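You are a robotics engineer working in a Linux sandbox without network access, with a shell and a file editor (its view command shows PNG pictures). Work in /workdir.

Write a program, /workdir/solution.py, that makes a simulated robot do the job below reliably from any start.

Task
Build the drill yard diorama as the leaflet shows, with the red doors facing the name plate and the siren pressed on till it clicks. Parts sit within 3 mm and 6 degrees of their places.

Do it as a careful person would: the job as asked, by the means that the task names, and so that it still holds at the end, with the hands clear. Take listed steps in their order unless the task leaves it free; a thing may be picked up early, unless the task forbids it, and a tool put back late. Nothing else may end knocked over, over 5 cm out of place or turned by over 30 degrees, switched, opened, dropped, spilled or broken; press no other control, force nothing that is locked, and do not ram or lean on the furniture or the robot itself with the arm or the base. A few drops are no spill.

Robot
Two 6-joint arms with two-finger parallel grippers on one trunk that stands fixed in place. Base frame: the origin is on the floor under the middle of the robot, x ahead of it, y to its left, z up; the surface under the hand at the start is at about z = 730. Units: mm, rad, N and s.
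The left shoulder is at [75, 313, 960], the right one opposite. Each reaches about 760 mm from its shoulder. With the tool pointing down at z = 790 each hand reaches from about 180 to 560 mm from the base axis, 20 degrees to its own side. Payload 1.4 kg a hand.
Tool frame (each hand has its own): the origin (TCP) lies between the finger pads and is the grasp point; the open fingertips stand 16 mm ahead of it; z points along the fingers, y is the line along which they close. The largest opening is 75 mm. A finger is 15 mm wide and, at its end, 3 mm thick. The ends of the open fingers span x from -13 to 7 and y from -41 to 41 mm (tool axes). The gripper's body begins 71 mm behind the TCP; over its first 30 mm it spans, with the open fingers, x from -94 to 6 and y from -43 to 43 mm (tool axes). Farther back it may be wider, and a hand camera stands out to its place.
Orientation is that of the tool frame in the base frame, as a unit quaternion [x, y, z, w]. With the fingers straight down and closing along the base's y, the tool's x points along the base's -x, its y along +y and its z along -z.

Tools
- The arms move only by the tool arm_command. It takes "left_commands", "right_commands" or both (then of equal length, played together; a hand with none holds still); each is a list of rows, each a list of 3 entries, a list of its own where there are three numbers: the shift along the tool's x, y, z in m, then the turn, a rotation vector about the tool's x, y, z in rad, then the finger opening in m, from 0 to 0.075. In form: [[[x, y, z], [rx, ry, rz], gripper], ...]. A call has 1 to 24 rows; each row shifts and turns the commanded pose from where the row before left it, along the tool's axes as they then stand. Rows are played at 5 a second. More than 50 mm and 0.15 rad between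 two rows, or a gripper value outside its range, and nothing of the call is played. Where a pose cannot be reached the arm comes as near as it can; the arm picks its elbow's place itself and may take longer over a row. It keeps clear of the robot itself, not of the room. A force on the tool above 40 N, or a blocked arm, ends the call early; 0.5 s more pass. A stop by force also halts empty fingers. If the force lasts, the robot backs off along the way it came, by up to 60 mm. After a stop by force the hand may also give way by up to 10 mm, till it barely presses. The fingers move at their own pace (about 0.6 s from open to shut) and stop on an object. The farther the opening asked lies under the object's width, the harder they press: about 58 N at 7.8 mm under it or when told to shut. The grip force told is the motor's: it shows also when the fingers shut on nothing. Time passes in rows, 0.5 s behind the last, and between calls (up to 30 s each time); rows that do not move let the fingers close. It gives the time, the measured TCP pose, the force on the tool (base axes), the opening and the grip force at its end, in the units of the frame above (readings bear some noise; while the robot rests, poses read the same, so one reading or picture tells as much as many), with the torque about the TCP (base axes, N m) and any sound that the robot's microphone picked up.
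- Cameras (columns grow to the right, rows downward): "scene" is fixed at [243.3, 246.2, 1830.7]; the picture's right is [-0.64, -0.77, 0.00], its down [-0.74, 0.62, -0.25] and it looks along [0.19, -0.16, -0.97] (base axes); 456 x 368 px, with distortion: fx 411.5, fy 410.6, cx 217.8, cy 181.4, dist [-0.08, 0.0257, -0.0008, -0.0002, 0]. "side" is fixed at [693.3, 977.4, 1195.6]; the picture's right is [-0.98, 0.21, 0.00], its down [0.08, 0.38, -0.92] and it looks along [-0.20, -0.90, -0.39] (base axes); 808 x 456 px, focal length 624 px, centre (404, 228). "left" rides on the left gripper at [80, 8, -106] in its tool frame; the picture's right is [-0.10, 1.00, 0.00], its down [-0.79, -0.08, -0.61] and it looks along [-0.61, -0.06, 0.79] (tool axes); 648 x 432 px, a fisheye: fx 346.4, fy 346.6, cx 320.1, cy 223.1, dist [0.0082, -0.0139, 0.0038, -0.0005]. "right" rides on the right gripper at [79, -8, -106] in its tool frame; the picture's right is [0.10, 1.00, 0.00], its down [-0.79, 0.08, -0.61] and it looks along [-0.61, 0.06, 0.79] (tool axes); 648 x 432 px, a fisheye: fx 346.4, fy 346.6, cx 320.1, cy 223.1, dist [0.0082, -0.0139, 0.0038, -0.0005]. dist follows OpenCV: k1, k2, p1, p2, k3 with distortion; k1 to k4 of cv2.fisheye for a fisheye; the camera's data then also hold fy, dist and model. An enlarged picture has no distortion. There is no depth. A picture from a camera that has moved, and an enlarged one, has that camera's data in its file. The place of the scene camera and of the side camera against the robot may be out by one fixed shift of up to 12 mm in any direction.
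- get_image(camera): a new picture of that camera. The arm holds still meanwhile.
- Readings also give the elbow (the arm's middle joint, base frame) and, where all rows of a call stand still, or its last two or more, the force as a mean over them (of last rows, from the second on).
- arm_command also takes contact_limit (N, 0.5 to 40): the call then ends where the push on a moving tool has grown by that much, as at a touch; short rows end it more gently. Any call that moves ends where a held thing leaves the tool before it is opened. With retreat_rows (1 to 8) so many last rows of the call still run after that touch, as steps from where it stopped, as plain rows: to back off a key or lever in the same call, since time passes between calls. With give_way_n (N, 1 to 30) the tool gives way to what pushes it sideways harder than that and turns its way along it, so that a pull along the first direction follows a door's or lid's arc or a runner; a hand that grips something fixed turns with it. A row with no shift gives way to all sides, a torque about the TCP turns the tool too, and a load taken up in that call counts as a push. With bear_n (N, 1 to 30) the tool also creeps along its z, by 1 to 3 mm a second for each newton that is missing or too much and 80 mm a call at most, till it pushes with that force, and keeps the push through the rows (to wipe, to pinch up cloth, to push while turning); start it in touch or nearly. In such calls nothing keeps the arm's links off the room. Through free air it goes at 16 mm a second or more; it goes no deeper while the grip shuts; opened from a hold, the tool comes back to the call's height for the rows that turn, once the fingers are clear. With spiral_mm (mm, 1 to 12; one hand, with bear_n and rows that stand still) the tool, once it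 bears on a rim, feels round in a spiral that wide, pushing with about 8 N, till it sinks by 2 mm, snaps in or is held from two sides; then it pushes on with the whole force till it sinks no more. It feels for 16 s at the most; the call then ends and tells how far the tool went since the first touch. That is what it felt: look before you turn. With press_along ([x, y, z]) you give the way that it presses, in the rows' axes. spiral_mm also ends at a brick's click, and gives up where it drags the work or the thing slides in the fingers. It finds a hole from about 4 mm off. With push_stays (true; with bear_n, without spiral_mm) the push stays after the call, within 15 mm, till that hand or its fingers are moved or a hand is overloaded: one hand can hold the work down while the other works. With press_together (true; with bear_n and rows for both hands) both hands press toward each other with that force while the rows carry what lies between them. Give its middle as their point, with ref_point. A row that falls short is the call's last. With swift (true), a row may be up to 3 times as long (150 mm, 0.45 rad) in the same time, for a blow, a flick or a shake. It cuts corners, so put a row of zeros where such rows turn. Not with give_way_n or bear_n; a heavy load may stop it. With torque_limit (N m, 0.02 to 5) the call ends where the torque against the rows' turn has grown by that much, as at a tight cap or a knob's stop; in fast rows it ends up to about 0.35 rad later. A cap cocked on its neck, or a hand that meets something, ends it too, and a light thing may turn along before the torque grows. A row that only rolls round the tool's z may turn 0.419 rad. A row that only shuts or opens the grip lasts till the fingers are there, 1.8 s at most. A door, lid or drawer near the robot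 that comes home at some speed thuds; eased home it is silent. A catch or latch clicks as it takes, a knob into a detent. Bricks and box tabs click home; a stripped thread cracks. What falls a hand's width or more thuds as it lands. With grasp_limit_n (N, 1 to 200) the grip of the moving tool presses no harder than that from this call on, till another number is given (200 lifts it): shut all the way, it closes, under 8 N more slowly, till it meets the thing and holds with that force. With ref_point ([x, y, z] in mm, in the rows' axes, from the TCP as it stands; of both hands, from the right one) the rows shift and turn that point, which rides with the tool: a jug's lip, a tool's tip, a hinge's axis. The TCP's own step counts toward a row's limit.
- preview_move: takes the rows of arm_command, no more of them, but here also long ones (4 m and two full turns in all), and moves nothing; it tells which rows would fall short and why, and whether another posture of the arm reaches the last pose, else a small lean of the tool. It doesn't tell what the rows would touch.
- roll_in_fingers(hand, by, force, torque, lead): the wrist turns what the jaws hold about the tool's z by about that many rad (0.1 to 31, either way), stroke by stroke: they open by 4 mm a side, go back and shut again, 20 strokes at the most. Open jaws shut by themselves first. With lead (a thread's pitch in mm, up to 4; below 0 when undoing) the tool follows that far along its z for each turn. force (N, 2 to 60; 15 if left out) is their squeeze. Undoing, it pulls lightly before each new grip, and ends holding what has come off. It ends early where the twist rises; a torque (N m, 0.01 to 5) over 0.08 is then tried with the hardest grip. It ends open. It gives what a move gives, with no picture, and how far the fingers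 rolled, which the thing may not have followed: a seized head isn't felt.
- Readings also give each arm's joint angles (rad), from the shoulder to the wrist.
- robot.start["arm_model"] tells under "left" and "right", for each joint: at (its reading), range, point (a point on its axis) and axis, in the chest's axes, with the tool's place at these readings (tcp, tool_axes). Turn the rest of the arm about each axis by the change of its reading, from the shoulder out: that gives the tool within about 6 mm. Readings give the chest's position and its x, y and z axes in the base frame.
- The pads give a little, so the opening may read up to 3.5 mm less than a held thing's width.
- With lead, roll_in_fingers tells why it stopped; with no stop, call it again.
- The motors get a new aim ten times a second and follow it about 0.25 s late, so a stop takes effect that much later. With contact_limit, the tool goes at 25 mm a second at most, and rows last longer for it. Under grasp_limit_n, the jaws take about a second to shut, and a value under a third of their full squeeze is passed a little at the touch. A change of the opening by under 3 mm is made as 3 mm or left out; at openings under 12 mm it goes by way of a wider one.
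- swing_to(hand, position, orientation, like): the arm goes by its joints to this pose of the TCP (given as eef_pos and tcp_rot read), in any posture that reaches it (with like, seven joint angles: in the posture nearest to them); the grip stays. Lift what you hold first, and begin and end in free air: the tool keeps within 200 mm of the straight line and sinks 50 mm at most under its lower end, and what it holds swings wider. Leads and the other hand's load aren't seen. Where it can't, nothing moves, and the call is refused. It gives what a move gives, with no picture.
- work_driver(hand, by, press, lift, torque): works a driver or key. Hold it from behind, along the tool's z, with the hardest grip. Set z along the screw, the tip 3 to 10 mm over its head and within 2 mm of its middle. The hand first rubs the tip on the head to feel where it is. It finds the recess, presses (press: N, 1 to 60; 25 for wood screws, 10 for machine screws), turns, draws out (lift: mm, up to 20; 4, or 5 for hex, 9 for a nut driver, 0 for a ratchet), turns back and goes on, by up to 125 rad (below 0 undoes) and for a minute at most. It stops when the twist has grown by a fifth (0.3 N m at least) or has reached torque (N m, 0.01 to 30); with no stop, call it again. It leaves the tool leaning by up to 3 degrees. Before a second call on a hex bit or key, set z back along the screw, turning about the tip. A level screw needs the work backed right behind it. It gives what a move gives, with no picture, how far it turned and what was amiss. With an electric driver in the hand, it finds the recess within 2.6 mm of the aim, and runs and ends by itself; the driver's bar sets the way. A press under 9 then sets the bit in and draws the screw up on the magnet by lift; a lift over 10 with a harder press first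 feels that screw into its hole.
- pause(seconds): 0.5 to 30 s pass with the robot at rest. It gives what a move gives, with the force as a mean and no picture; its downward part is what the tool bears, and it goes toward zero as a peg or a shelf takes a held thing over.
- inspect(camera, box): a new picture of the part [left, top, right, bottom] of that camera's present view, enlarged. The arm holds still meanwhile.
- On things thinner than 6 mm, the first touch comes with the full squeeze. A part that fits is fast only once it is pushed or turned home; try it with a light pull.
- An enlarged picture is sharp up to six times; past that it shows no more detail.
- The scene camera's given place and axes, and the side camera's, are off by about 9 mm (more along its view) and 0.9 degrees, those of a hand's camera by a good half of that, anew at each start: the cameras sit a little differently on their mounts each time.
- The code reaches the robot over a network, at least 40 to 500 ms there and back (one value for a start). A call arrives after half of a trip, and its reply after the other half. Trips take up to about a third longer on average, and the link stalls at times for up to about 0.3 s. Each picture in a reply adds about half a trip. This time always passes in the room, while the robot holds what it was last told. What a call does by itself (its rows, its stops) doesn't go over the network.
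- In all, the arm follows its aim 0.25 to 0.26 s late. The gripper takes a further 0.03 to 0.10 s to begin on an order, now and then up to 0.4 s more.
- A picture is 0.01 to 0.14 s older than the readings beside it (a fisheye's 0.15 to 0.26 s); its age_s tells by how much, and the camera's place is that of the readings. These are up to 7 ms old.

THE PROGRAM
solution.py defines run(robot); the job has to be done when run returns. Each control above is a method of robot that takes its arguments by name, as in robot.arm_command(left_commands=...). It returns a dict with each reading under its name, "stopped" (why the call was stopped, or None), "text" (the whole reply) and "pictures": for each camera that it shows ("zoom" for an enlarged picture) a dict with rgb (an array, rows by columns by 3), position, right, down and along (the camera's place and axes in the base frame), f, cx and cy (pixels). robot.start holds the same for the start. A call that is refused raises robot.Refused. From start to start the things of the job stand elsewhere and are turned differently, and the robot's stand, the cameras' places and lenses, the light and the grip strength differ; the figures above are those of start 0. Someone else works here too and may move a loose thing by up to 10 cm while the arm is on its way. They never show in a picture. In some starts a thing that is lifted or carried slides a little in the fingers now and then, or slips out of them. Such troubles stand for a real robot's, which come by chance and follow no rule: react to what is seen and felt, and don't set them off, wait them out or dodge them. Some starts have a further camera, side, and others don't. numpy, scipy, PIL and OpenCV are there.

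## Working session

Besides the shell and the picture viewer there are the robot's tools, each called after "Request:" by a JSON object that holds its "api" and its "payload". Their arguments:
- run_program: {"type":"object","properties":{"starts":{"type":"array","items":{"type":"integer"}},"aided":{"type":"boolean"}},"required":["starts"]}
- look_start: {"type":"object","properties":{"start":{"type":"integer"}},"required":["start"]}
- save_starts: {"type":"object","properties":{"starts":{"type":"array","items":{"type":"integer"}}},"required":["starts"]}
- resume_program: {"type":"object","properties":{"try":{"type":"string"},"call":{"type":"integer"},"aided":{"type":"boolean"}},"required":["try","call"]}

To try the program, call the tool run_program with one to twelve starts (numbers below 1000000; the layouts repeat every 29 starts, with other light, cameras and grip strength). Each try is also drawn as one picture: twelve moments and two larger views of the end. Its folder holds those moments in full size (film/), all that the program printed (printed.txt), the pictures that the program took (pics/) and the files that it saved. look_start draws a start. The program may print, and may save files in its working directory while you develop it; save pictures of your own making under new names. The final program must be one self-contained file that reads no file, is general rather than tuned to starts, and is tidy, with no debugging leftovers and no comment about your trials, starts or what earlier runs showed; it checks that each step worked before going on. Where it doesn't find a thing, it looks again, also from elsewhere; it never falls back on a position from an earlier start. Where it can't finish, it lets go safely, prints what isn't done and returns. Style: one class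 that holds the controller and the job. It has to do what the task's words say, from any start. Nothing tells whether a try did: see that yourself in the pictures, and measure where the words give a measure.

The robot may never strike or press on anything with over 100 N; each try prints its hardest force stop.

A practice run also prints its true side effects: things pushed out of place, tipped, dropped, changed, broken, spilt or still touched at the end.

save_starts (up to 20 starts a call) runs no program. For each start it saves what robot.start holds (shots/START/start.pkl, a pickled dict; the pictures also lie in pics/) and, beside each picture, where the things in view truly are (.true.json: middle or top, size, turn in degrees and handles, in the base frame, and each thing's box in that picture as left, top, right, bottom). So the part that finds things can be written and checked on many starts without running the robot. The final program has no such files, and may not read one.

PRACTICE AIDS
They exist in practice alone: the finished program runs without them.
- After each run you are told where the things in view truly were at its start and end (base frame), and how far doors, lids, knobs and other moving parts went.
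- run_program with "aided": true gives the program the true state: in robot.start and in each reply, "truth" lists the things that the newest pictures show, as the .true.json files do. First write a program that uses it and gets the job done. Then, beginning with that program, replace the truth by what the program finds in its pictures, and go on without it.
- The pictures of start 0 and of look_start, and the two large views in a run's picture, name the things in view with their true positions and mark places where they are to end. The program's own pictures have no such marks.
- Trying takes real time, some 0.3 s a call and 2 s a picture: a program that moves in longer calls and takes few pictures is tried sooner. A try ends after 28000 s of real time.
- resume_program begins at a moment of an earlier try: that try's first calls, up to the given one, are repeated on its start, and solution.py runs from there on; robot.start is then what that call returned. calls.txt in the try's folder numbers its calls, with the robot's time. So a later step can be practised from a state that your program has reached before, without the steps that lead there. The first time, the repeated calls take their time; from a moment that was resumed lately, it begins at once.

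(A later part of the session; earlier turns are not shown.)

```bash
cd /workdir; cat src/c_vision.py src/d_arm.py
```

```text
# ---------------------------------------------------------------- pictures

def view_of(picture):
    """A picture with its camera; T is the camera's pose: right, down, along and place."""
    axes = np.array([picture["right"], picture["down"], picture["along"]], float).T
    return Bag(rgb=picture["rgb"], T=pose(Rotation.from_matrix(axes).as_matrix(), picture["position"]),
               f=np.array([picture["f"], picture.get("fy", picture["f"])]),
               c=np.array([picture["cx"], picture["cy"]]) - 0.5,
               model=picture.get("model"), dist=picture.get("dist"), blurred={}, cast=np.zeros(3))


def bend(view, r):
    """How far from the picture's middle, in focal lengths, a ray of slope r lands."""
    k = view.dist
    if view.model == "fisheye":
        t = np.arctan(r)
        return t * (1 + t**2 * (k[0] + t**2 * (k[1] + t**2 * (k[2] + t**2 * k[3]))))
    if view.model == "radial":
        return r * (1 + k[0] * r**2 + k[1] * r**4)
    return r


def project(view, points):
    p = (np.asarray(points, float) - view.T[:3, 3]) @ view.T[:3, :3]
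    slope = p[..., :2] / np.maximum(p[..., 2:], 1e-3)
    r = norm(slope)[..., None] + 1e-9
    return slope / r * bend(view, r) * view.f + view.c


def rays_through(view, pixels):
    flat = (np.asarray(pixels, float) - view.c) / view.f
    slopes = np.tan(np.linspace(0, 1.4, 400))
    r = np.interp(norm(flat), bend(view, slopes), slopes)[..., None]
    return unit(np.concatenate([unit(flat) * r, np.ones_like(r)], -1)) @ view.T[:3, :3].T


def inside(view, pixels, margin=0):
    size = np.array(view.rgb.shape[1::-1])
    return ((pixels >= margin) & (pixels <= size - 1 - margin)).all(-1)


def sample(view, pixels, step=1.0):
    """The picture's colours at a table of pixels, smoothed to suit their spacing."""
    level = int(round(2 * np.log2(max(step, 1))))
    if level not in view.blurred:
        view.blurred[level] = cv2.GaussianBlur(view.rgb.astype(np.float32), (0, 0), 0.55 * 2 ** (level / 2))
    return cv2.remap(view.blurred[level], pixels.astype(np.float32), None, cv2.INTER_LINEAR,
                     borderMode=cv2.BORDER_REPLICATE)


def cast(things, eye, rays):
    """For rays from one point: how far each goes, the shaded colour it meets and that thing's number."""
    depth = np.full(len(rays), np.inf)
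    colour = np.full((len(rays), 3), 140.0)
    which = np.full(len(rays), -1)
    for number, (form, T) in enumerate(things):
        origin, local = at(inv(T), eye), rays @ T[:3, :3] + 1e-9
        low, high = (form.low - origin) / local, (form.high - origin) / local
        enter, leave = np.minimum(low, high).max(1), np.maximum(low, high).min(1)
        near = np.flatnonzero((enter <= leave) & (leave > 0) & (enter < depth))
        if not len(near):
            continue
        slant = (form.planes[:, :3] @ local[near].T).astype(np.float32)
        reach = -(form.planes @ np.r_[origin, 1]).astype(np.float32)[:, None] / slant
        enter = np.maximum.reduceat(np.where(slant < 0, reach, -np.inf), form.starts)
        leave = np.minimum.reduceat(np.where(slant > 0, reach, np.inf), form.starts)
        first = enter[~form.hole]
        for start, end in zip(enter[form.hole], leave[form.hole]):
            first = np.where((start < first + 0.05) & (first < end), end, first)
        first = np.where((first < leave[~form.hole]) & (first > 0), first, np.inf)
        piece, first = np.flatnonzero(~form.hole)[first.argmin(0)], first.min(0)
        hit = first < depth[near]
        own = (form.owner[:, None] == piece[hit]) | form.hole[form.owner, None]
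        plane = ((reach[:, hit] == first[hit]) & own).argmax(0)
        up = form.planes[plane, :3] @ T[2, :3] * np.where(form.hole[form.owner[plane]], -1, 1)
        depth[near[hit]], which[near[hit]] = first[hit], number
        colour[near[hit]] = form.colours[plane] * (0.72 + 0.28 * up)[:, None]
    return depth, colour, which


def edge_points(view, things, others, step, most):
    """Points on the things' visible edges, with the colours expected across each."""
    eye = view.T[:3, 3]
    ends = []
    for form, T in things:
        facing = np.einsum("eij,ej->ei", form.edges[:, 2:], at(inv(T), eye) - form.edges[:, 0]) > 0
        shown = form.sharp & (facing.any(1) | form.hollow) | (facing[:, 0] != facing[:, 1]) & ~form.hollow
        ends.append(at(T, form.edges[shown, :2].reshape(-1, 3)).reshape(-1, 2, 3))
    a, b = np.vstack(ends).transpose(1, 0, 2)
    length = norm(unit(a - eye) - unit(b - eye)) * view.f[0]
    total = np.cumsum(length)
    marks = np.arange(0.5, min(total[-1] / (2 * step), 6 * most)) * max(2 * step, total[-1] / (6 * most))
    edge = np.minimum(np.searchsorted(total, marks), len(a) - 1)
    points = b[edge] + (a - b)[edge] * ((total[edge] - marks) / length[edge])[:, None]
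    keep = np.flatnonzero(inside(view, project(view, points), 3 * step))
    distance = norm(points[keep] - eye)
    for forms, give in ((things, 0.25), (others, 3)):
        shown = cast(forms, eye, unit(points[keep] - eye))[0] > distance - give
        keep, distance = keep[shown], distance[shown]
    keep = keep[np.linspace(0, len(keep) - 1, min(len(keep), most)).astype(int)]
    points, tangent = points[keep], unit(b - a)[edge[keep]]
    normal = unit(np.cross(points - eye, tangent))
    pitch = norm(points - eye) * step / view.f[0]
    across = points[:, None] + (normal * pitch[:, None])[:, None] * np.arange(-2.5, 3)[:, None]
    rays = unit(across.reshape(-1, 3) - eye)
    (depth, colours, _), (behind, background, _) = cast(things, eye, rays), cast(others, eye, rays)
    colours = np.where((depth < behind + 3)[:, None], colours, background).reshape(-1, 6, 3)
    return Bag(points=points, tangent=tangent, normal=normal, pitch=pitch, colours=colours)


OPPONENT = np.array([[0.33, 0.33, 0.33], [2.7, -2.7, 0], [1.25, 1.25, -2.5]], np.float32).T


def edge_likeness(view, e, step, reach):
    """How well the picture matches each expected edge, for shifts of -reach to reach steps across it."""
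    pixel = project(view, e.points)
    across = project(view, e.points + e.normal * e.pitch[:, None]) - pixel
    along = unit(project(view, e.points + e.tangent * 0.1) - pixel) * 1.5 * step
    line = pixel[:, None] + across[:, None] * np.arange(-reach - 3.5, reach + 4)[:, None]
    seen = sum(sample(view, line + along[:, None] * k, step) for k in (-1, 0, 1)) / 3
    window = np.lib.stride_tricks.sliding_window_view
    level = window(seen.mean(2), 8, 1).mean(2) + 12
    seen = window(np.diff(seen, axis=1) @ OPPONENT, 7, 1)
    steps = np.pad(np.diff(e.colours, axis=1) @ OPPONENT, ((0, 0), (2, 2), (0, 0)))
    wanted = 0.3 * steps[:, :-2] + 0.4 * steps[:, 1:-1] + 0.3 * steps[:, 2:]
    wanted = (wanted / (e.colours.mean((1, 2)) + 12)[:, None, None]).transpose(0, 2, 1)
    strength = (wanted**2).sum((1, 2))
    match = np.einsum("nsck,nck->ns", seen, wanted) / level
    energy = np.einsum("nsck,nsck->ns", seen, seen) / level**2
    likeness = np.maximum(2 * match / (strength[:, None] + energy + 0.001), 0) ** 2
    return likeness * inside(view, line[:, 4:-3]), strength / (strength + 0.01)


DRAWS = np.random.default_rng(0).normal(size=(3000, 6)) * np.linspace(0, 1.4, 3000)[:, None] ** 0.3


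def settle(likeness, weight, slopes, rest, pull, twist, width):
    """From a first twist on, draw the edges to the likeliest shifts nearby. Returns twist and information."""
    shifts = np.arange(likeness.shape[1]) - likeness.shape[1] // 2
    for width in np.geomspace(max(width, 1.0), 0.9, 7):
        near = likeness * np.exp(-0.5 * ((shifts - (slopes @ twist)[:, None]) / width) ** 2)
        mass = near.sum(1) + 1e-9
        goal = slopes @ twist + 1.5 * (near @ shifts / mass - slopes @ twist)
        trust = weight * near.max(1) ** 2 / (near.max(1) + 0.1)
        trust *= min(1, 60 / (trust.sum() + 1e-9)) / (0.45 * width) ** 2
        information = slopes.T @ (slopes * trust[:, None])
        twist = np.linalg.solve(information + pull, slopes.T @ (trust * goal) + pull @ rest)
    return twist, information


def fit(view, things, others, pivot, prior, most=260):
    """Move the things as one, within the prior covariance, till their edges match the picture.

    Returns the motion, its twist about the pivot, the picture's information on that twist,
    how much edge is in view and the share of it that matches (0 to 1).
    """
    pull = np.linalg.inv(prior)
    motion, twist, doubt = np.eye(4), np.zeros(6), prior
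    result = Bag(motion=motion, twist=twist, information=np.zeros((6, 6)), edges=0.0, match=0.0)
    scale = view.f[0] / np.mean([norm(T[:3, 3] - view.T[:3, 3]) for _, T in things])
    size = max(np.sort(form.high - form.low)[1] for form, _ in things) * scale
    finest = max(1.0, min(scale / 4, size / 30))
    step = finest
    for stage in range(3):
        moved = [(form, motion @ T) for form, T in things]
        centre = pivot + twist[:3]
        if stage == 0:
            lever = norm(things[0][1][:3, 3] - pivot) + size / scale / 2
            doubt_px = scale * np.sqrt(max(np.diag(prior)[:3]) + max(np.diag(prior)[3:]) * lever**2)
            step = np.clip(doubt_px / 5, finest, max(size / 22, finest))
        else:
            step = max(finest, step / 2.2) if stage == 1 else finest
        e = edge_points(view, moved, others, step, most if stage else most * 2 // 3)
        if len(e.points) < 8:
            return result
        slopes = np.c_[e.normal, np.cross(e.points - centre, e.normal)] / e.pitch[:, None]
        sway = np.sqrt(np.einsum("ni,ij,nj->n", slopes, doubt, slopes))
        reach = int(np.clip(2.5 * sway.max(), 6, 45))
        likeness, weight = edge_likeness(view, e, step, reach)
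        firsts, width = [np.zeros(6)], 2.0 if stage == 1 else 1.3
        if stage == 0 and sway.mean() > 1.2:
            width = np.clip(sway.mean() / 4, 1.2, 3)
            soft = cv2.GaussianBlur(likeness.astype(np.float32), (int(4 * width) | 1, 1), width * 0.8)
            soft = np.pad(soft * weight[:, None].astype(np.float32), ((0, 0), (1, 1)))
            draws = DRAWS @ np.linalg.cholesky(prior).T
            column = np.clip((slopes @ draws.T + reach + 1.5).astype(np.int32), 0, 2 * reach + 2)
            firsts = draws[np.argsort(-np.take_along_axis(soft, column, 1).sum(0))[:6]]
        best = None
        for first in firsts:
            change, information = settle(likeness, weight, slopes, -twist, pull, first, width)
            column = np.clip(slopes @ change + reach, 0, 2 * reach)
            close = np.exp(-0.5 * ((np.arange(2 * reach + 1) - column[:, None]) / 1.2) ** 2)
            match = weight @ (likeness * close).max(1) / (weight.sum() + 1e-9)
            merit = match - 0.004 * (twist + change) @ pull @ (twist + change)
            if best is None or merit > best[0]:
                best = merit, match, change, information
        _, match, change, information = best
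        motion = about(centre, change) @ motion
        twist = np.r_[at(motion, pivot) - pivot, turn_of(motion)]
        doubt = np.linalg.inv(information + pull)
    error, span = 0.12 + 0.2 / scale, np.ptp(e.points, axis=0).max()  # errors that all edges may share
    ray = unit(e.points.mean(0) - view.T[:3, 3])
    shared = spread(error, error / span / DEG)
    shared[:3, :3] += np.outer(ray, ray) * (2.5 * error * view.f[0] / scale / span) ** 2
    damping = np.linalg.inv(np.eye(6) + information @ shared)
    twist = np.linalg.solve(damping @ information + pull, damping @ (information + pull) @ twist)
    return Bag(motion=about(pivot, twist), twist=twist, information=damping @ information, edges=weight.sum(), match=match)


def tints(rgb):
    """Brightness, red against green and yellow against blue, as logarithms."""
    return np.log(np.asarray(rgb, np.float32) + 8) @ np.array([[1 / 3, 1, 0.5], [1 / 3, -1, 0.5], [1 / 3, 0, -1]], np.float32)


TINT_SCALE = np.array([0.3, 0.14, 0.16], np.float32)


def seen_tints(view, points, grain):
    """The tints that a table of points shows, over spots of grain mm, freed of the camera's colour cast."""
    step = grain * view.f[0] / norm(points - view.T[:3, 3]).mean()
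    return tints(sample(view, project(view, points), step)) - view.cast


def balance(view, things, plain):
    """Take the picture's colour cast from where it shows the thing with the number plain."""
    height, width = view.rgb.shape[:2]
    pixels = np.stack(np.meshgrid(np.linspace(5, width - 5, 28), np.linspace(5, height - 5, 24)), -1)
    _, colour, which = cast(things, view.T[:3, 3], rays_through(view, pixels).reshape(-1, 3))
    if (which == plain).sum() > 25:
        view.cast = np.median((tints(sample(view, pixels, 2)).reshape(-1, 3) - tints(colour))[which == plain], 0)


def agreement(view, sort, T, others):
    """The share of a thing that is in plain view, and the share of that which has the right colours."""
    eye = view.T[:3, 3]
    spots = at(T, sort.form.low + SPOTS * (sort.form.high - sort.form.low))
    rays = unit(spots - eye)
    depth, colour, which = cast([(sort.form, T)], eye, rays)
    own = which == 0
    shown = own & (cast(others, eye, rays)[0] > depth) & inside(view, project(view, spots))
    if shown.sum() < 12:
        return 0.0, 0.0
    wanted, seen = tints(colour[shown]), seen_tints(view, spots[None, shown], 1.5)[0]
    wanted[:, 0] += np.clip(np.median(seen[:, 0] - wanted[:, 0]), -0.25, 0)  # it may lie in shade
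    wanted[:, 1:] *= np.clip((seen * wanted)[:, 1:].sum() / ((wanted[:, 1:] ** 2).sum() + 1e-6), 1, 1.5)
    off = (seen - wanted) / np.hypot(TINT_SCALE, wanted * (0, 0.2, 0.2))
    return shown.sum() / own.sum(), np.exp(-(off**2).sum(1) / 8).mean()


SPOTS = np.random.default_rng(1).random((500, 3))


def level_grid(centre, half, cell):
    xs, ys = (np.arange(-(h // cell), h // cell + 1) * cell for h in np.ones(2) * half)
    return centre + np.stack([*np.meshgrid(xs, ys), np.zeros((len(ys), len(xs)))], -1)


def patches(view, sort, centre, half, known, count):
    """The likeliest places, on a level around the centre, where a sort's key colour shows outside known things."""
    cell = np.clip(sort.radius / 25, 1.5, 5)
    grid, eye = level_grid(centre, half, cell), view.T[:3, 3]
    off = seen_tints(view, grid, 1.5)[..., None, :] - tints(np.multiply([sort.key, GREY, CLOTH], 0.95))
    sharp = norm(off / (0.3, 0.04, 0.04))
    coarse = grid[::3, ::3]
    free = cast(known, eye, unit(coarse.reshape(-1, 3) - eye))[2].reshape(coarse.shape[:2]) < 0
    free = cv2.resize(cv2.erode(free.astype(np.uint8), np.ones((3, 3))), grid.shape[1::-1])
    likeness = np.exp(-0.5 * norm(off[..., 0, :] / TINT_SCALE) ** 2) * (sharp.argmin(-1) == 0)
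    likeness *= free * inside(view, project(view, grid))
    width = min(sort.radius, 1.5 * sort.form.high[0]) / cell
    heat = cv2.GaussianBlur(likeness.astype(np.float32), (0, 0), width / 2)
    peaks = np.argwhere((heat == cv2.dilate(heat, np.ones((int(width) | 1,) * 2))) & (heat > 0.008))
    return [grid[i, j] for i, j in sorted(peaks, key=lambda p: -heat[p[0], p[1]])[:count]]


def guesses(view, sort, rest, centre, half, ground, count=2):
    """The poses of a thing, lying in one way on the level of the centre, whose drawings best match the picture."""
    cell, eye = max(sort.radius / 16, 1.0), view.T[:3, 3]
    middle = at(rest, sort.middle)
    grid = level_grid(centre + Z * middle[2], np.add(half, 1.2 * sort.radius), cell)
    seen = np.ascontiguousarray(seen_tints(view, grid, cell) / TINT_SCALE, np.float32)
    patch = level_grid(centre + Z * middle[2], 1.2 * sort.radius, cell / 2)
    size = (len(patch) + 1) // 2
    rays = unit(patch.reshape(-1, 3) - eye)
    behind = cast(ground, eye, rays)[1]
    period = 360 // len(sort.turns) if abs(rest[2, 2]) > 0.99 else 360
    found = []
    for yaw in np.arange(0, period, 15):
        T = shift(centre) @ spin(Z, yaw * DEG) @ shift(-middle[0], -middle[1], 0) @ rest
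        _, colour, which = cast([(sort.form, T)], eye, rays)
        drawn = np.where(which[:, None] == 0, colour, behind).reshape(patch.shape).astype(np.float32)
        drawn = tints(cv2.GaussianBlur(drawn, (0, 0), 1.1)[::2, ::2]) / TINT_SCALE
        mask = cv2.dilate((which == 0).reshape(patch.shape[:2]).astype(np.uint8), np.ones((11, 11)))[::2, ::2]
        score = np.nan_to_num(cv2.matchTemplate(seen, drawn, cv2.TM_CCOEFF_NORMED, mask=mask), posinf=0)
        i, j = np.unravel_index(score.argmax(), score.shape)
        found.append((score[i, j], shift(grid[i + size // 2, j + size // 2] - centre - Z * middle[2]) @ T))
    return sorted(found, key=lambda guess: -guess[0])[:count]


def mosaic(whole, parts):
    """Enlarged pictures of one camera, joined into a single one."""
    f = parts[0].f
    corners = np.array([(corner - p.c) / p.f * f for p in parts for corner in (np.zeros(2), p.rgb.shape[1::-1])])
    size = tuple(np.ptp(corners, axis=0).astype(int))
    view = Bag(T=whole.T, f=f, c=-corners.min(0), model=None, dist=None, blurred={}, cast=whole.cast)
    pixels = np.stack(np.meshgrid(*map(np.arange, size)), -1)
    view.rgb = sample(whole, project(whole, whole.T[:3, 3] + rays_through(view, pixels))).astype(np.uint8)
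    for p in parts:
        warp = np.c_[np.diag(f / p.f), view.c - p.c * f / p.f]
        cv2.warpAffine(p.rgb, warp, size, view.rgb, borderMode=cv2.BORDER_TRANSPARENT)
    return view


# ---------------------------------------------------------------- arms (mm, rad)

SIDES = {"left": 1, "right": -1}
AXES = np.array([Z, Y, Y, Y, X, Z])
UPPER_ARM, FOREARM, WRIST, HAND = 264, (245, 60), 74, np.array([-44, 0, -166.3])
LINKS = [np.eye(4), shift(20, 0, 0), shift(0, 0, UPPER_ARM) @ spin(Y, -np.pi / 2),
         shift(FOREARM[0], 0, FOREARM[1]) @ spin(Y, -np.pi / 2), shift(0, 0, -WRIST), np.eye(4)]
LOW = np.array([-1.6, -1.3, 0.38, -1.536, -1.536, -2.059])
HIGH = np.array([1.6, 2.05, 2.9, 1.536, 1.536, 2.059])
STIFFNESS = np.array([80, 80, 80, 10, 10, 10]) * 1000.0  # N mm per rad
FRICTION = np.array([5, 23, 13, 10, 13, 13]) / 1000  # how far a joint trails its command
JERK = np.array([2.5, 3.5, 4.5, 2.5, 2.5, 2.5]) / 1000  # how exactly it stops
LIFT = np.eye(6)[1]  # the joint that lowers the tool


def shoulder(side):
    return np.array([60, 300 * side, 960.0])


def links(side, joints):
    """The frames of the six links and of the tool, for one posture or a stack of postures."""
    frames = [shift(shoulder(side))]
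    for k, (link, axis) in enumerate(zip(LINKS, AXES)):
        frames.append(frames[-1] @ link @ spin(axis, joints[..., k]))
    return frames[1:] + [frames[-1] @ shift(HAND) @ DOWN]


def tool_at(side, joints):
    return links(side, joints)[-1]


def jacobian(side, joints, pivot):
    frames = np.stack(links(side, joints)[:6], -3)
    axes = np.einsum("...kij,kj->...ki", frames[..., :3, :3], AXES)
    shifts = np.cross(axes, pivot[..., None, :] - frames[..., :3, 3])
    return np.swapaxes(np.concatenate([shifts, axes], -1), -1, -2)


def joints_for(side, T):
    """The posture for a pose of the tool, or for a stack of them; not a number where it is too far."""
    level = T @ DOWN
    wrist = at(level, -HAND) - shoulder(side)
    yaw = np.arctan2(wrist[..., 1], wrist[..., 0])
    M = spin(Z, -yaw) @ level
    pitch = np.arctan2(M[..., 0, 2], M[..., 2, 2])
    out = norm(wrist[..., :2]) - LINKS[1][0, 3] + WRIST * np.sin(pitch)
    up = wrist[..., 2] + WRIST * np.cos(pitch)
    fore = np.hypot(*FOREARM)
    cosine = (out**2 + up**2 - UPPER_ARM**2 - fore**2) / (2 * UPPER_ARM * fore)
    bent = np.arccos(np.where(abs(cosine) <= 1, cosine, np.nan))
    lean = np.arctan2(out, up) - np.arctan2(fore * np.sin(bent), UPPER_ARM + fore * cosine)
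    elbow = bent + np.arctan2(FOREARM[1], FOREARM[0])
    return np.stack([yaw, lean, elbow, pitch - lean - elbow + np.pi, -np.arcsin(np.clip(M[..., 1, 2], -1, 1)),
                     np.arctan2(M[..., 1, 0], M[..., 1, 1])], -1)


def friction(side, joints):
    """The joints' friction; that of the lifting joint grows with the arm's reach."""
    reach = norm(links(side, joints)[4][..., :2, 3] - shoulder(side)[:2])
    return FRICTION * (1 + LIFT * (reach[..., None] / 400 - 1))


def strain(joints):
    """A cost that grows near the joints' ends and is infinite past them."""
    room = np.nan_to_num(np.minimum(joints - LOW, HIGH - joints), nan=-1)
    return np.where(room.min(-1) > 0.035, (np.maximum(1 - room / 0.3, 0) ** 2).sum(-1), np.inf)


def hand_balls(inner, outer):
    """Balls (x, y, z, radius) in the tool's frame that cover the hand while its opening changes."""
    levels = np.array(FINGER)[::-1]
    balls = [(x, y, -72, 14) for x in (-5, -44, -83) for y in (-32, 0, 32)]
    balls += [(-44, 0, z, 33) for z in (-100, -133, -166)] + [(-80, 0, -98, 16), (88, 0, -117, 23)]
    balls += [(x, 0, -117, 11) for x in (0, 20, 40, 60)]
    for z in (16, 10, 2, -9, -20, -30, -40, -50, -60):
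        back, near, far = (np.interp(z, levels[:, 0], column) for column in levels.T[1:])
        balls += [(x, side * y, z, 0) for x in np.linspace(FINGER_FRONT, back, 2 + int(-back / 22))
                  for y in (inner / 2 + near, outer / 2 + far) for side in (-1, 1)]
    return np.array(balls)


def arm_balls(side, joints, hand):
    """The middles of the balls that cover a whole arm, and their radii."""
    frames = links(side, joints)
    fore = [(x, 0, FOREARM[1], 38) for x in (65, 125, 185, 245)]
    parts = ((frames[2], np.array(fore)), (frames[3], np.array([(0, 0, -40, 38), (55, 0, -WRIST, 38)])), (frames[6], hand))
    return (np.concatenate([at(T, balls[:, :3]) for T, balls in parts], -2),
            np.concatenate([balls[:, 3] for _, balls in parts]))


def gap_to(things, points, radii=0.0, most=40):
    """For each set of balls, the least gap to the blocks of the things (kind, pose), up to a most."""
    gap = np.full(len(points), float(most))
    if not len(points):
        return gap
    pad = np.max(radii) + most
    low, high = points.min(1) - pad, points.max(1) + pad
    for sort, T in things:
        for block in sort.blocks:
            middle, half = at(T, block.mean(0)), (block[1] - block[0]) / 2
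            extent = abs(T[:3, :3]) @ half
            near = ((low < middle + extent) & (high > middle - extent)).all(1)
            beyond = abs((points[near] - middle) @ T[:3, :3]) - half
            a, b, c = np.moveaxis(beyond, -1, 0)
            outside = np.sqrt(np.maximum(a, 0) ** 2 + np.maximum(b, 0) ** 2 + np.maximum(c, 0) ** 2)
            distance = outside + np.minimum(np.maximum(np.maximum(a, b), c), 0)
            gap[near] = np.minimum(gap[near], (distance - radii).min(1))
    return gap


def opening_for(sort):
    return min(75, sort.width + 20)


def grasps_of(sort):
    """The tool's poses in a part's frame for holding it, and for taking it.

    A part that is out of reach otherwise is taken askew; it turns into the hold `settled` as the fingers shut.
    """
    if sort.grasps is None:
        lowest = min(z for _, z in sort.spots)
        spots = list(itertools.product(sort.sides, sort.spots, np.arange(-180, 180, 7.5)))
        places = np.array([spin(Z, side * DEG) @ shift(x, 0, z) for side, (x, z), _ in spots])
        leans = spin(Y, np.array([lean for *_, lean in spots]) * DEG) @ DOWN @ shift(-PINCH)
        x, z = np.array([spot for _, spot, _ in spots]).T

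        def clear(tools, opening):
            balls = hand_balls(opening, opening)
            return gap_to([(sort, np.eye(4))], at(tools, balls[:, :3]), balls[:, 3]) > 3

        held = clear(places @ leans, sort.width + 12)
        places, leans, x, z = places[held], leans[held], x[held], z[held]
        takes, settled, extra = [], [], []
        for yaw, roll in itertools.product(*(np.unique(np.linspace(-most, most, 5)) for most in sort.slants)):
            tools = places @ spin(Z, yaw * DEG) @ spin(X, roll * DEG) @ leans
            fits = np.flatnonzero(clear(tools, 75) & (z > lowest) if yaw or roll else np.ones(len(z)))
            takes, settled = takes + [tools[fits]], settled + [fits]
            extra += [3.5 * bool(yaw or roll) + (yaw**2 + roll**2) / 150] * len(fits)
        sort.grasps = Bag(holds=places @ leans, costs=(x / sort.form.high[0]) ** 2 + 1.5 * (z - lowest) / sort.form.high[2],
                          takes=np.vstack(takes), settled=np.concatenate(settled), extra=np.array(extra))
    return sort.grasps
```

```bash
cd /workdir; cat src/e_belief.py src/f_motion.py
```

```text
# ---------------------------------------------------------------- the job

JOINT_OFFSETS = np.array([0.8, 2, 2, 2.4, 0.8, 2.4]) * DEG  # how far a joint may lie from its reading
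JOINT_PLAY = np.array([0.12, 0.12, 0.14, 0.16, 0.14, 0.25]) * DEG  # the part of that which changes with each move
PARKED = {"left": (0.6, -0.36, 2.2, 1.3, 0, -0.8), "right": (-0.1, -0.36, 2.2, 1.3, 0, -0.8)}
CARRYING_GRIP, PRESSING_GRIP = 18, 58  # N; the hollow parts stand no hard grip
CLICKS = ("click", "snap")  # what the microphone makes of the siren's catch
SLIPS = [(drop, 0) for drop in (-5, 0, 6, 12, 18)] + [(0, swing) for swing in range(-90, 91, 12)]  # mm, degrees
HOVER = 4.5  # mm over the mouth of a seat
REGRASP = 6  # the cost of setting a part down on the way, against those of strain and of narrow gaps
WORKPLACE = (470, 270)  # half the length and width of the area around the board in which parts are sought


class Builder:
    """Builds the diorama with whichever arm suits each part.

    Arms, cameras and things are nodes, each with a pose in its parent's frame. One Kalman filter holds the
    doubt about them all, so every picture both places the things and corrects the arms' readings.
    """

    def __init__(self, robot):
        self.robot = robot
        self.nodes, self.doubt = [], np.zeros((0, 0))
        self.arms = [self.add_arm(name) for name in SIDES]
        self.scene = self.add_camera("scene", None, spread(12, 0.7))
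        self.trunk = self.add_thing(TRUNK, known=True)
        self.board = self.add_thing(BOARD)
        self.table, self.base = self.add_thing(TABLE, self.board), self.add_thing(BASE, self.board)
        self.leaflet = self.add_thing(LEAFLET)
        self.parts = [self.add_thing(sort)
                      for sort in (BUTT, SHELL, ROOF, STOREY, STOREY, STOREY, DECK, SIREN, POST, POST)]
        self.steps, self.tried, self.surveyed, self.reviewed = [], [], False, False
        for sort, below, site, depth, play in STEPS:
            self.steps.append(Bag(sort=sort, below=None if below is None else self.steps[below], site=shift(site),
                                  depth=depth, play=play, part=None))

    # ------------------------------------------------------------ what is where

    def add_node(self, doubt, parent=None, **traits):
        slot = slice(len(self.doubt), len(self.doubt) + len(doubt))
        self.doubt = block_diag(self.doubt, doubt)
        self.nodes.append(Bag(**{"T": np.eye(4), "side": 0, "sort": None, **traits}, slot=slot, parent=parent))
        return self.nodes[-1]

    def add_arm(self, name):
        arm = self.add_node(np.diag(np.r_[JOINT_OFFSETS, JOINT_PLAY] ** 2), name=name, side=SIDES[name],
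                            errors=np.zeros(12), sag=np.zeros(6), drag=np.ones(6), opening=75.0, load=None, hold=None)
        self.read(arm, self.robot.start)
        arm.command = arm.joints
        arm.camera = self.add_camera(name, arm, spread(4.6, 0.4))
        return arm

    def add_camera(self, name, arm, doubt):
        lens = view_of(self.robot.start["pictures"][name])
        T = inv(tool_at(arm.side, arm.joints)) @ lens.T if arm else lens.T
        return self.add_node(doubt, arm, name=name, lens=lens, T=T)

    def add_thing(self, sort, parent=None, known=False):
        return self.add_node(spread(0.01, 0.001), parent, sort=sort, plain=sort, known=known,
                             faces=np.zeros((4, 3)), hints=[], sought=0, absent=False, clicked=False, score=0.3)

    def posture(self, arm):
        return arm.joints + arm.errors[:6] + arm.errors[6:]

    def where(self, node):
        if node.side:
            return tool_at(node.side, self.posture(node))
        return self.where(node.parent) @ node.T if node.parent else node.T

    def move_node(self, node, T, doubt, parent=None):
        """Believe a thing to be at the pose T, with a doubt of its own given in the room's axes."""
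        frame = self.where(parent) if parent else np.eye(4)
        axes = np.kron(np.eye(2), frame[:3, :3])
        node.T, node.parent, node.known = inv(frame) @ T, parent, True
        self.doubt[node.slot], self.doubt[:, node.slot] = 0, 0
        self.doubt[node.slot, node.slot] = axes.T @ doubt @ axes

    def loosen(self, node, mm, degrees):
        self.doubt[node.slot, node.slot] += spread(mm, degrees)

    def slopes(self, node, pivot):
        """How a node's pose, as a twist about the pivot, depends on all the filter's unknowns."""
        slopes = self.slopes(node.parent, pivot) if node.parent else np.zeros((6, len(self.doubt)))
        if node.side:
            slopes[:, node.slot] = np.tile(jacobian(node.side, self.posture(node), pivot), 2)
        else:
            R = self.where(node.parent)[:3, :3] if node.parent else np.eye(3)
            slopes[:, node.slot] = np.block([[R, skew(self.where(node)[:3, 3] - pivot) @ R], [0 * R, R]])
        return slopes

    def correct(self, slopes, twist, information):
        """Take in a fit whose prior was the filter's own doubt."""
        gain = self.doubt @ slopes.T
        prior = slopes @ gain
        change = gain @ np.linalg.solve(prior, twist)
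        self.doubt -= gain @ information @ np.linalg.inv(np.eye(6) + prior @ information) @ gain.T
        self.doubt = (self.doubt + self.doubt.T) / 2
        for node in self.nodes:
            if node.side:
                node.errors += change[node.slot]
                continue
            step, axis = change[node.slot], node.T[:3, 2]
            if node.sort and node.sort.round:
                step[3:] -= axis * (axis @ step[3:])
            node.T = about(node.T[:3, 3], step) @ node.T

    def things(self, *without):
        return [node for node in self.nodes if node.sort and node.known and not any(node is n for n in without)]

    def obstacles(self, *without):
        return [(thing.sort, self.where(thing)) for thing in self.things(*without)]

    def scenery(self, camera, *without):
        """All that may show in a camera's picture, as forms with poses."""
        forms = [(sort.form, T) for sort, T in self.obstacles(*without)]
        arm = camera.parent
        return forms + [(fingers(round(arm.width)), self.where(arm))] if arm else forms

    # ------------------------------------------------------------ moving

    def read(self, arm, reply):
        raw, side = reply[f"{arm.name}_joint angles"], arm.side
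        joints = np.array([-side * raw[0], raw[1], raw[3], raw[4], side * (raw[5] - np.pi / 2), side * raw[6]])
        tip = tool_at(side, joints)[:3, 3]
        arm.joints = joints + np.linalg.pinv(jacobian(side, joints, tip)[:3], 0.02) @ (reply[f"{arm.name}_eef_pos"] - tip)
        arm.width, arm.force = reply[f"{arm.name}_grip_width"], np.array(reply[f"{arm.name}_wrist_force"])

    def send(self, arm, commands, **options):
        """Play commanded postures, in as many rows and calls as they need."""
        postures = [arm.command]
        for goal in commands:
            step = twist_between(*tool_at(arm.side, np.array([postures[-1], goal])))
            postures += list(np.linspace(postures[-1], goal, int(max(norm(step[:3]) / 46, norm(step[3:]) / 0.14)) + 2)[1:])
        poses = tool_at(arm.side, np.array(postures))
        rows = [[(T[:3, 3] / 1000).tolist(), turn_of(T).tolist(), arm.opening / 1000] for T in inv(poses[:-1]) @ poses[1:]]
        for first in range(0, len(rows), 24):
            before = arm.joints
            reply = self.robot.arm_command(**{f"{arm.name}_commands": rows[first:first + 24]}, **options)
            self.read(arm, reply)
            self.shake(arm, np.abs(arm.joints - before))
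            arm.command = arm.joints if reply["stopped"] else postures[min(first + 24, len(rows))]
            if arm.load and any(sound in reply["text"] for sound in CLICKS):
                arm.load.clicked = True
            short = norm(tool_at(arm.side, arm.command)[:3, 3] - reply[f"{arm.name}_eef_pos"])
            if "out of reach" in reply["text"] and short > 30:
                arm.command = arm.joints + arm.sag
                raise RuntimeError(f"the {arm.name} arm does not reach that far")
            if reply["stopped"]:
                if arm.load and "left the tool" in reply["stopped"]:
                    self.lose(arm.load)
                raise RuntimeError(f"the {arm.name} arm was stopped: {reply['stopped']}")

    def shake(self, arm, travel):
        """The farther a joint has moved, the less of what was known about its play still holds."""
        keep = np.exp(-travel / (travel + 0.01) * 0.5 - travel / 0.3)
        play = np.arange(arm.slot.start + 6, arm.slot.stop)
        arm.errors[6:] *= keep
        self.doubt[play] *= keep[:, None]
        self.doubt[:, play] *= keep
        self.doubt[play, play] += (1 - keep**2) * JOINT_PLAY**2

    def follow(self, arm, path, pace=36, free=True):
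        """Go along true postures, at so many mm a row, each joint led by as much as its friction holds it back."""
        path = np.vstack([self.posture(arm), path])
        poses = tool_at(arm.side, path)
        steps = np.array([twist_between(A, B) for A, B in zip(poses, poses[1:])])
        way = np.r_[0, np.cumsum(np.maximum(norm(steps[:, :3]), 280 * norm(steps[:, 3:])) + 1e-6)]
        count = int(way[-1] / pace + 2.2)
        marks = np.cumsum(np.minimum(np.minimum(np.arange(count) + 1.0, count - np.arange(count) - 0.3), 2.2))
        goals = np.array([np.interp(marks / marks[-1] * way[-1], way, angles) for angles in path.T]).T
        goals += arm.joints - path[0]
        senses = np.sign(np.diff(goals, axis=0, prepend=[arm.joints]).round(5))
        commands = goals + arm.sag + senses * arm.drag * friction(arm.side, goals)
        self.send(arm, [*commands, commands[-1]])
        if free:
            if np.abs(goals[-1] - arm.joints).max() > 0.1:
                self.ease(arm)
                raise RuntimeError(f"the {arm.name} arm is held back")
            missed = np.clip(goals[-1] - arm.joints, -0.02, 0.02)
            arm.sag = np.clip(arm.sag + 0.45 * missed * abs(senses[-1]), -0.04, 0.04)
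            arm.drag = np.clip(arm.drag + 0.12 * missed * senses[-1] / FRICTION, 0.5, 1.7)

    def line(self, arm, *goals, pace=14):
        """Take the tool straight to a pose, or from pose to pose."""
        poses = [self.where(arm)]
        for T in goals:
            count = int(norm(T[:3, 3] - poses[-1][:3, 3]) / 8) + 2
            poses += [blend(poses[-1], T, share) for share in np.linspace(0, 1, count)[1:]]
        path = joints_for(arm.side, np.array(poses[1:]))
        if np.isnan(path).any():
            raise RuntimeError(f"the {arm.name} arm does not reach that far")
        self.follow(arm, np.clip(path - self.offsets(arm), LOW, HIGH) + self.offsets(arm), pace)

    def rise(self, arm, mm):
        self.follow(arm, self.raised(arm, self.posture(arm), self.where(arm)[2, 3] + mm), 14)

    def offsets(self, arm):
        return self.posture(arm) - arm.joints

    def sinking(self, arm, point):
        """How the lifting joint turns, and how a point then moves, for each mm that it lowers the point."""
        way = jacobian(arm.side, self.posture(arm), point)[:3] @ LIFT
        return LIFT / -way[2], way / -way[2]

    def nudge(self, arm, now, goal, slack, way=-Z):
        """The joint steps that best bring a pose that rides with the tool to its goal, and the present miss.

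        A joint that starts to move stops inexactly, so those that are not needed stay stuck.
        slack is the miss that does not matter, in mm and degrees: across the way, along it, in tilt and about z.
        """
        shear = np.eye(6)
        shear[:2, 2] = way[:2]
        weights = shear / np.array([slack[0], slack[0], slack[1], slack[2] * DEG, slack[2] * DEG, slack[3] * DEG])[:, None]
        miss, slopes = weights @ twist_between(now, goal), weights @ jacobian(arm.side, self.posture(arm), now[:3, 3])
        options = []
        for used in itertools.product((0, 1), repeat=6):
            columns = slopes * used
            step = np.linalg.solve(columns.T @ columns + 30 * np.eye(6), columns.T @ miss)
            step = np.clip(arm.joints + step, np.minimum(LOW, arm.joints), np.maximum(HIGH, arm.joints)) - arm.joints
            options.append((((miss - slopes @ step) ** 2).sum() + 0.6 * ((columns * JERK) ** 2).sum(), step))
        return min(options, key=lambda option: option[0])[1], norm(miss)

    def grip(self, arm, opening, **options):
        arm.opening = opening
        self.send(arm, [arm.command] * 2, **options)

    def ease(self, arm):
        """Stop pushing on whatever the tool touches."""
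        self.send(arm, [arm.joints + arm.sag] * 2)

    def gaps(self, arm, postures, hand, obstacles):
        """For each posture, the gap between the arm and the obstacles, the trunk or the parked other arm."""
        other = next(other for other in self.arms if other is not arm)
        robot = [(GUARD, np.eye(4)), (PARKED_HAND, tool_at(other.side, np.array(PARKED[other.name])))]
        return np.concatenate([np.minimum(gap_to(obstacles, *arm_balls(arm.side, batch, hand)),
                                          gap_to(robot, *arm_balls(arm.side, batch - self.offsets(arm), hand)))
                               for batch in np.array_split(postures, len(postures) // 1000 + 1)])

    def raised(self, arm, joints, z):
        """A posture like the given one with the tool at least so high, drawn in or leant as far as that takes."""
        T = tool_at(arm.side, joints)
        if z <= T[2, 3]:
            return joints
        out, across = spin(Z, joints[0])[:3, :2].T
        changes = list(itertools.product((0, 20, 45, 80, 130, -40), (0, 12, 25, 40)))
        poses = np.array([about(T[:3, 3], np.r_[Z * (z - T[2, 3]) - out * back, -across * lean * DEG]) @ T
                          for back, lean in changes])
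        postures = joints_for(arm.side, poses)
        costs = 0.2 * strain(postures - self.offsets(arm)) + np.abs(changes) @ (1 / 50, 1 / 15)
        return postures[costs.argmin()] if np.isfinite(costs.min()) else joints

    def ways(self, arm, start, goal):
        """Ways between two postures, the lowest first, but none down among the parts while one of them is lost."""
        A, B = tool_at(arm.side, np.array([start, goal]))
        low, high = sorted((A[2, 3], B[2, 3]))
        floor = TABLE_Z + (0 if all(part.known for part in self.parts) else 120)
        for rise, back in itertools.product((0, 25, 55), (75, 115)):  # a load stays low till it is beside a high goal
            z, top = max(A[2, 3] + rise, floor), shift(back * unit((A - B)[:3, 3] * (1, 1, 0))) @ B
            stops = joints_for(arm.side, np.array([shift(0, 0, z - B[2, 3]) @ top, top]))
            if arm.load and B[2, 3] > z + 50 and np.isfinite(strain(stops - self.offsets(arm))).all():
                yield [start, self.raised(arm, start, z), *stops, goal]
        if low > floor:
            yield [start, goal]
        for rise in (0, 25, 50, 85, 130, 190):
            z = max(min(high + rise, low + 260), floor)
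            yield [start, self.raised(arm, start, z), self.raised(arm, goal, z), goal]

    def travel(self, arm, goal, opening=None, parking=False):
        """Go to a posture by the lowest way that keeps the arm and its load clear of everything."""
        if np.isnan(goal).any():
            raise RuntimeError(f"the {arm.name} arm does not reach that far")
        for other in self.arms:
            if other is not arm and not parking:
                self.park(other)
        opening = arm.opening if opening is None or arm.load else opening
        hand = hand_balls(*((arm.width,) * 2 if arm.load else sorted((arm.width, opening))))
        if arm.load:
            hand = np.r_[hand, np.pad(at(arm.load.T, arm.load.sort.skin), ((0, 0), (0, 1)))]
        start, obstacles = self.posture(arm), self.obstacles(arm.load)
        ends = tool_at(arm.side, np.array([start, goal]))[:, :2, 3]
        ways = []
        for stops in self.ways(arm, start, goal):
            path = np.vstack([np.linspace(a, b, int(np.abs(b - a).max() / 0.025) + 2) for a, b in zip(stops, stops[1:])])
            gaps = self.gaps(arm, path, hand, obstacles)
            away = norm(tool_at(arm.side, path)[:, None, :2, 3] - ends)
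            wanted = np.minimum((gaps[[0, -1]] - 2 + 0.2 * away).min(1), 18)
            ways.append(((gaps - wanted).min(), (gaps - np.minimum(wanted, 5)).min(), path))
            if ways[-1][0] >= 0:
                break
        _, spare, path = max(ways, key=lambda way: min(way[0], 0) + 3 * min(way[1], 0))
        if spare < -2:
            raise RuntimeError(f"the {arm.name} arm has no free way")
        arm.opening = opening
        self.follow(arm, path)

    def park(self, arm):
        goal = np.array(PARKED[arm.name])
        if np.abs(arm.joints - goal).max() > 0.1:
            self.travel(arm, goal + self.offsets(arm), parking=True)
```

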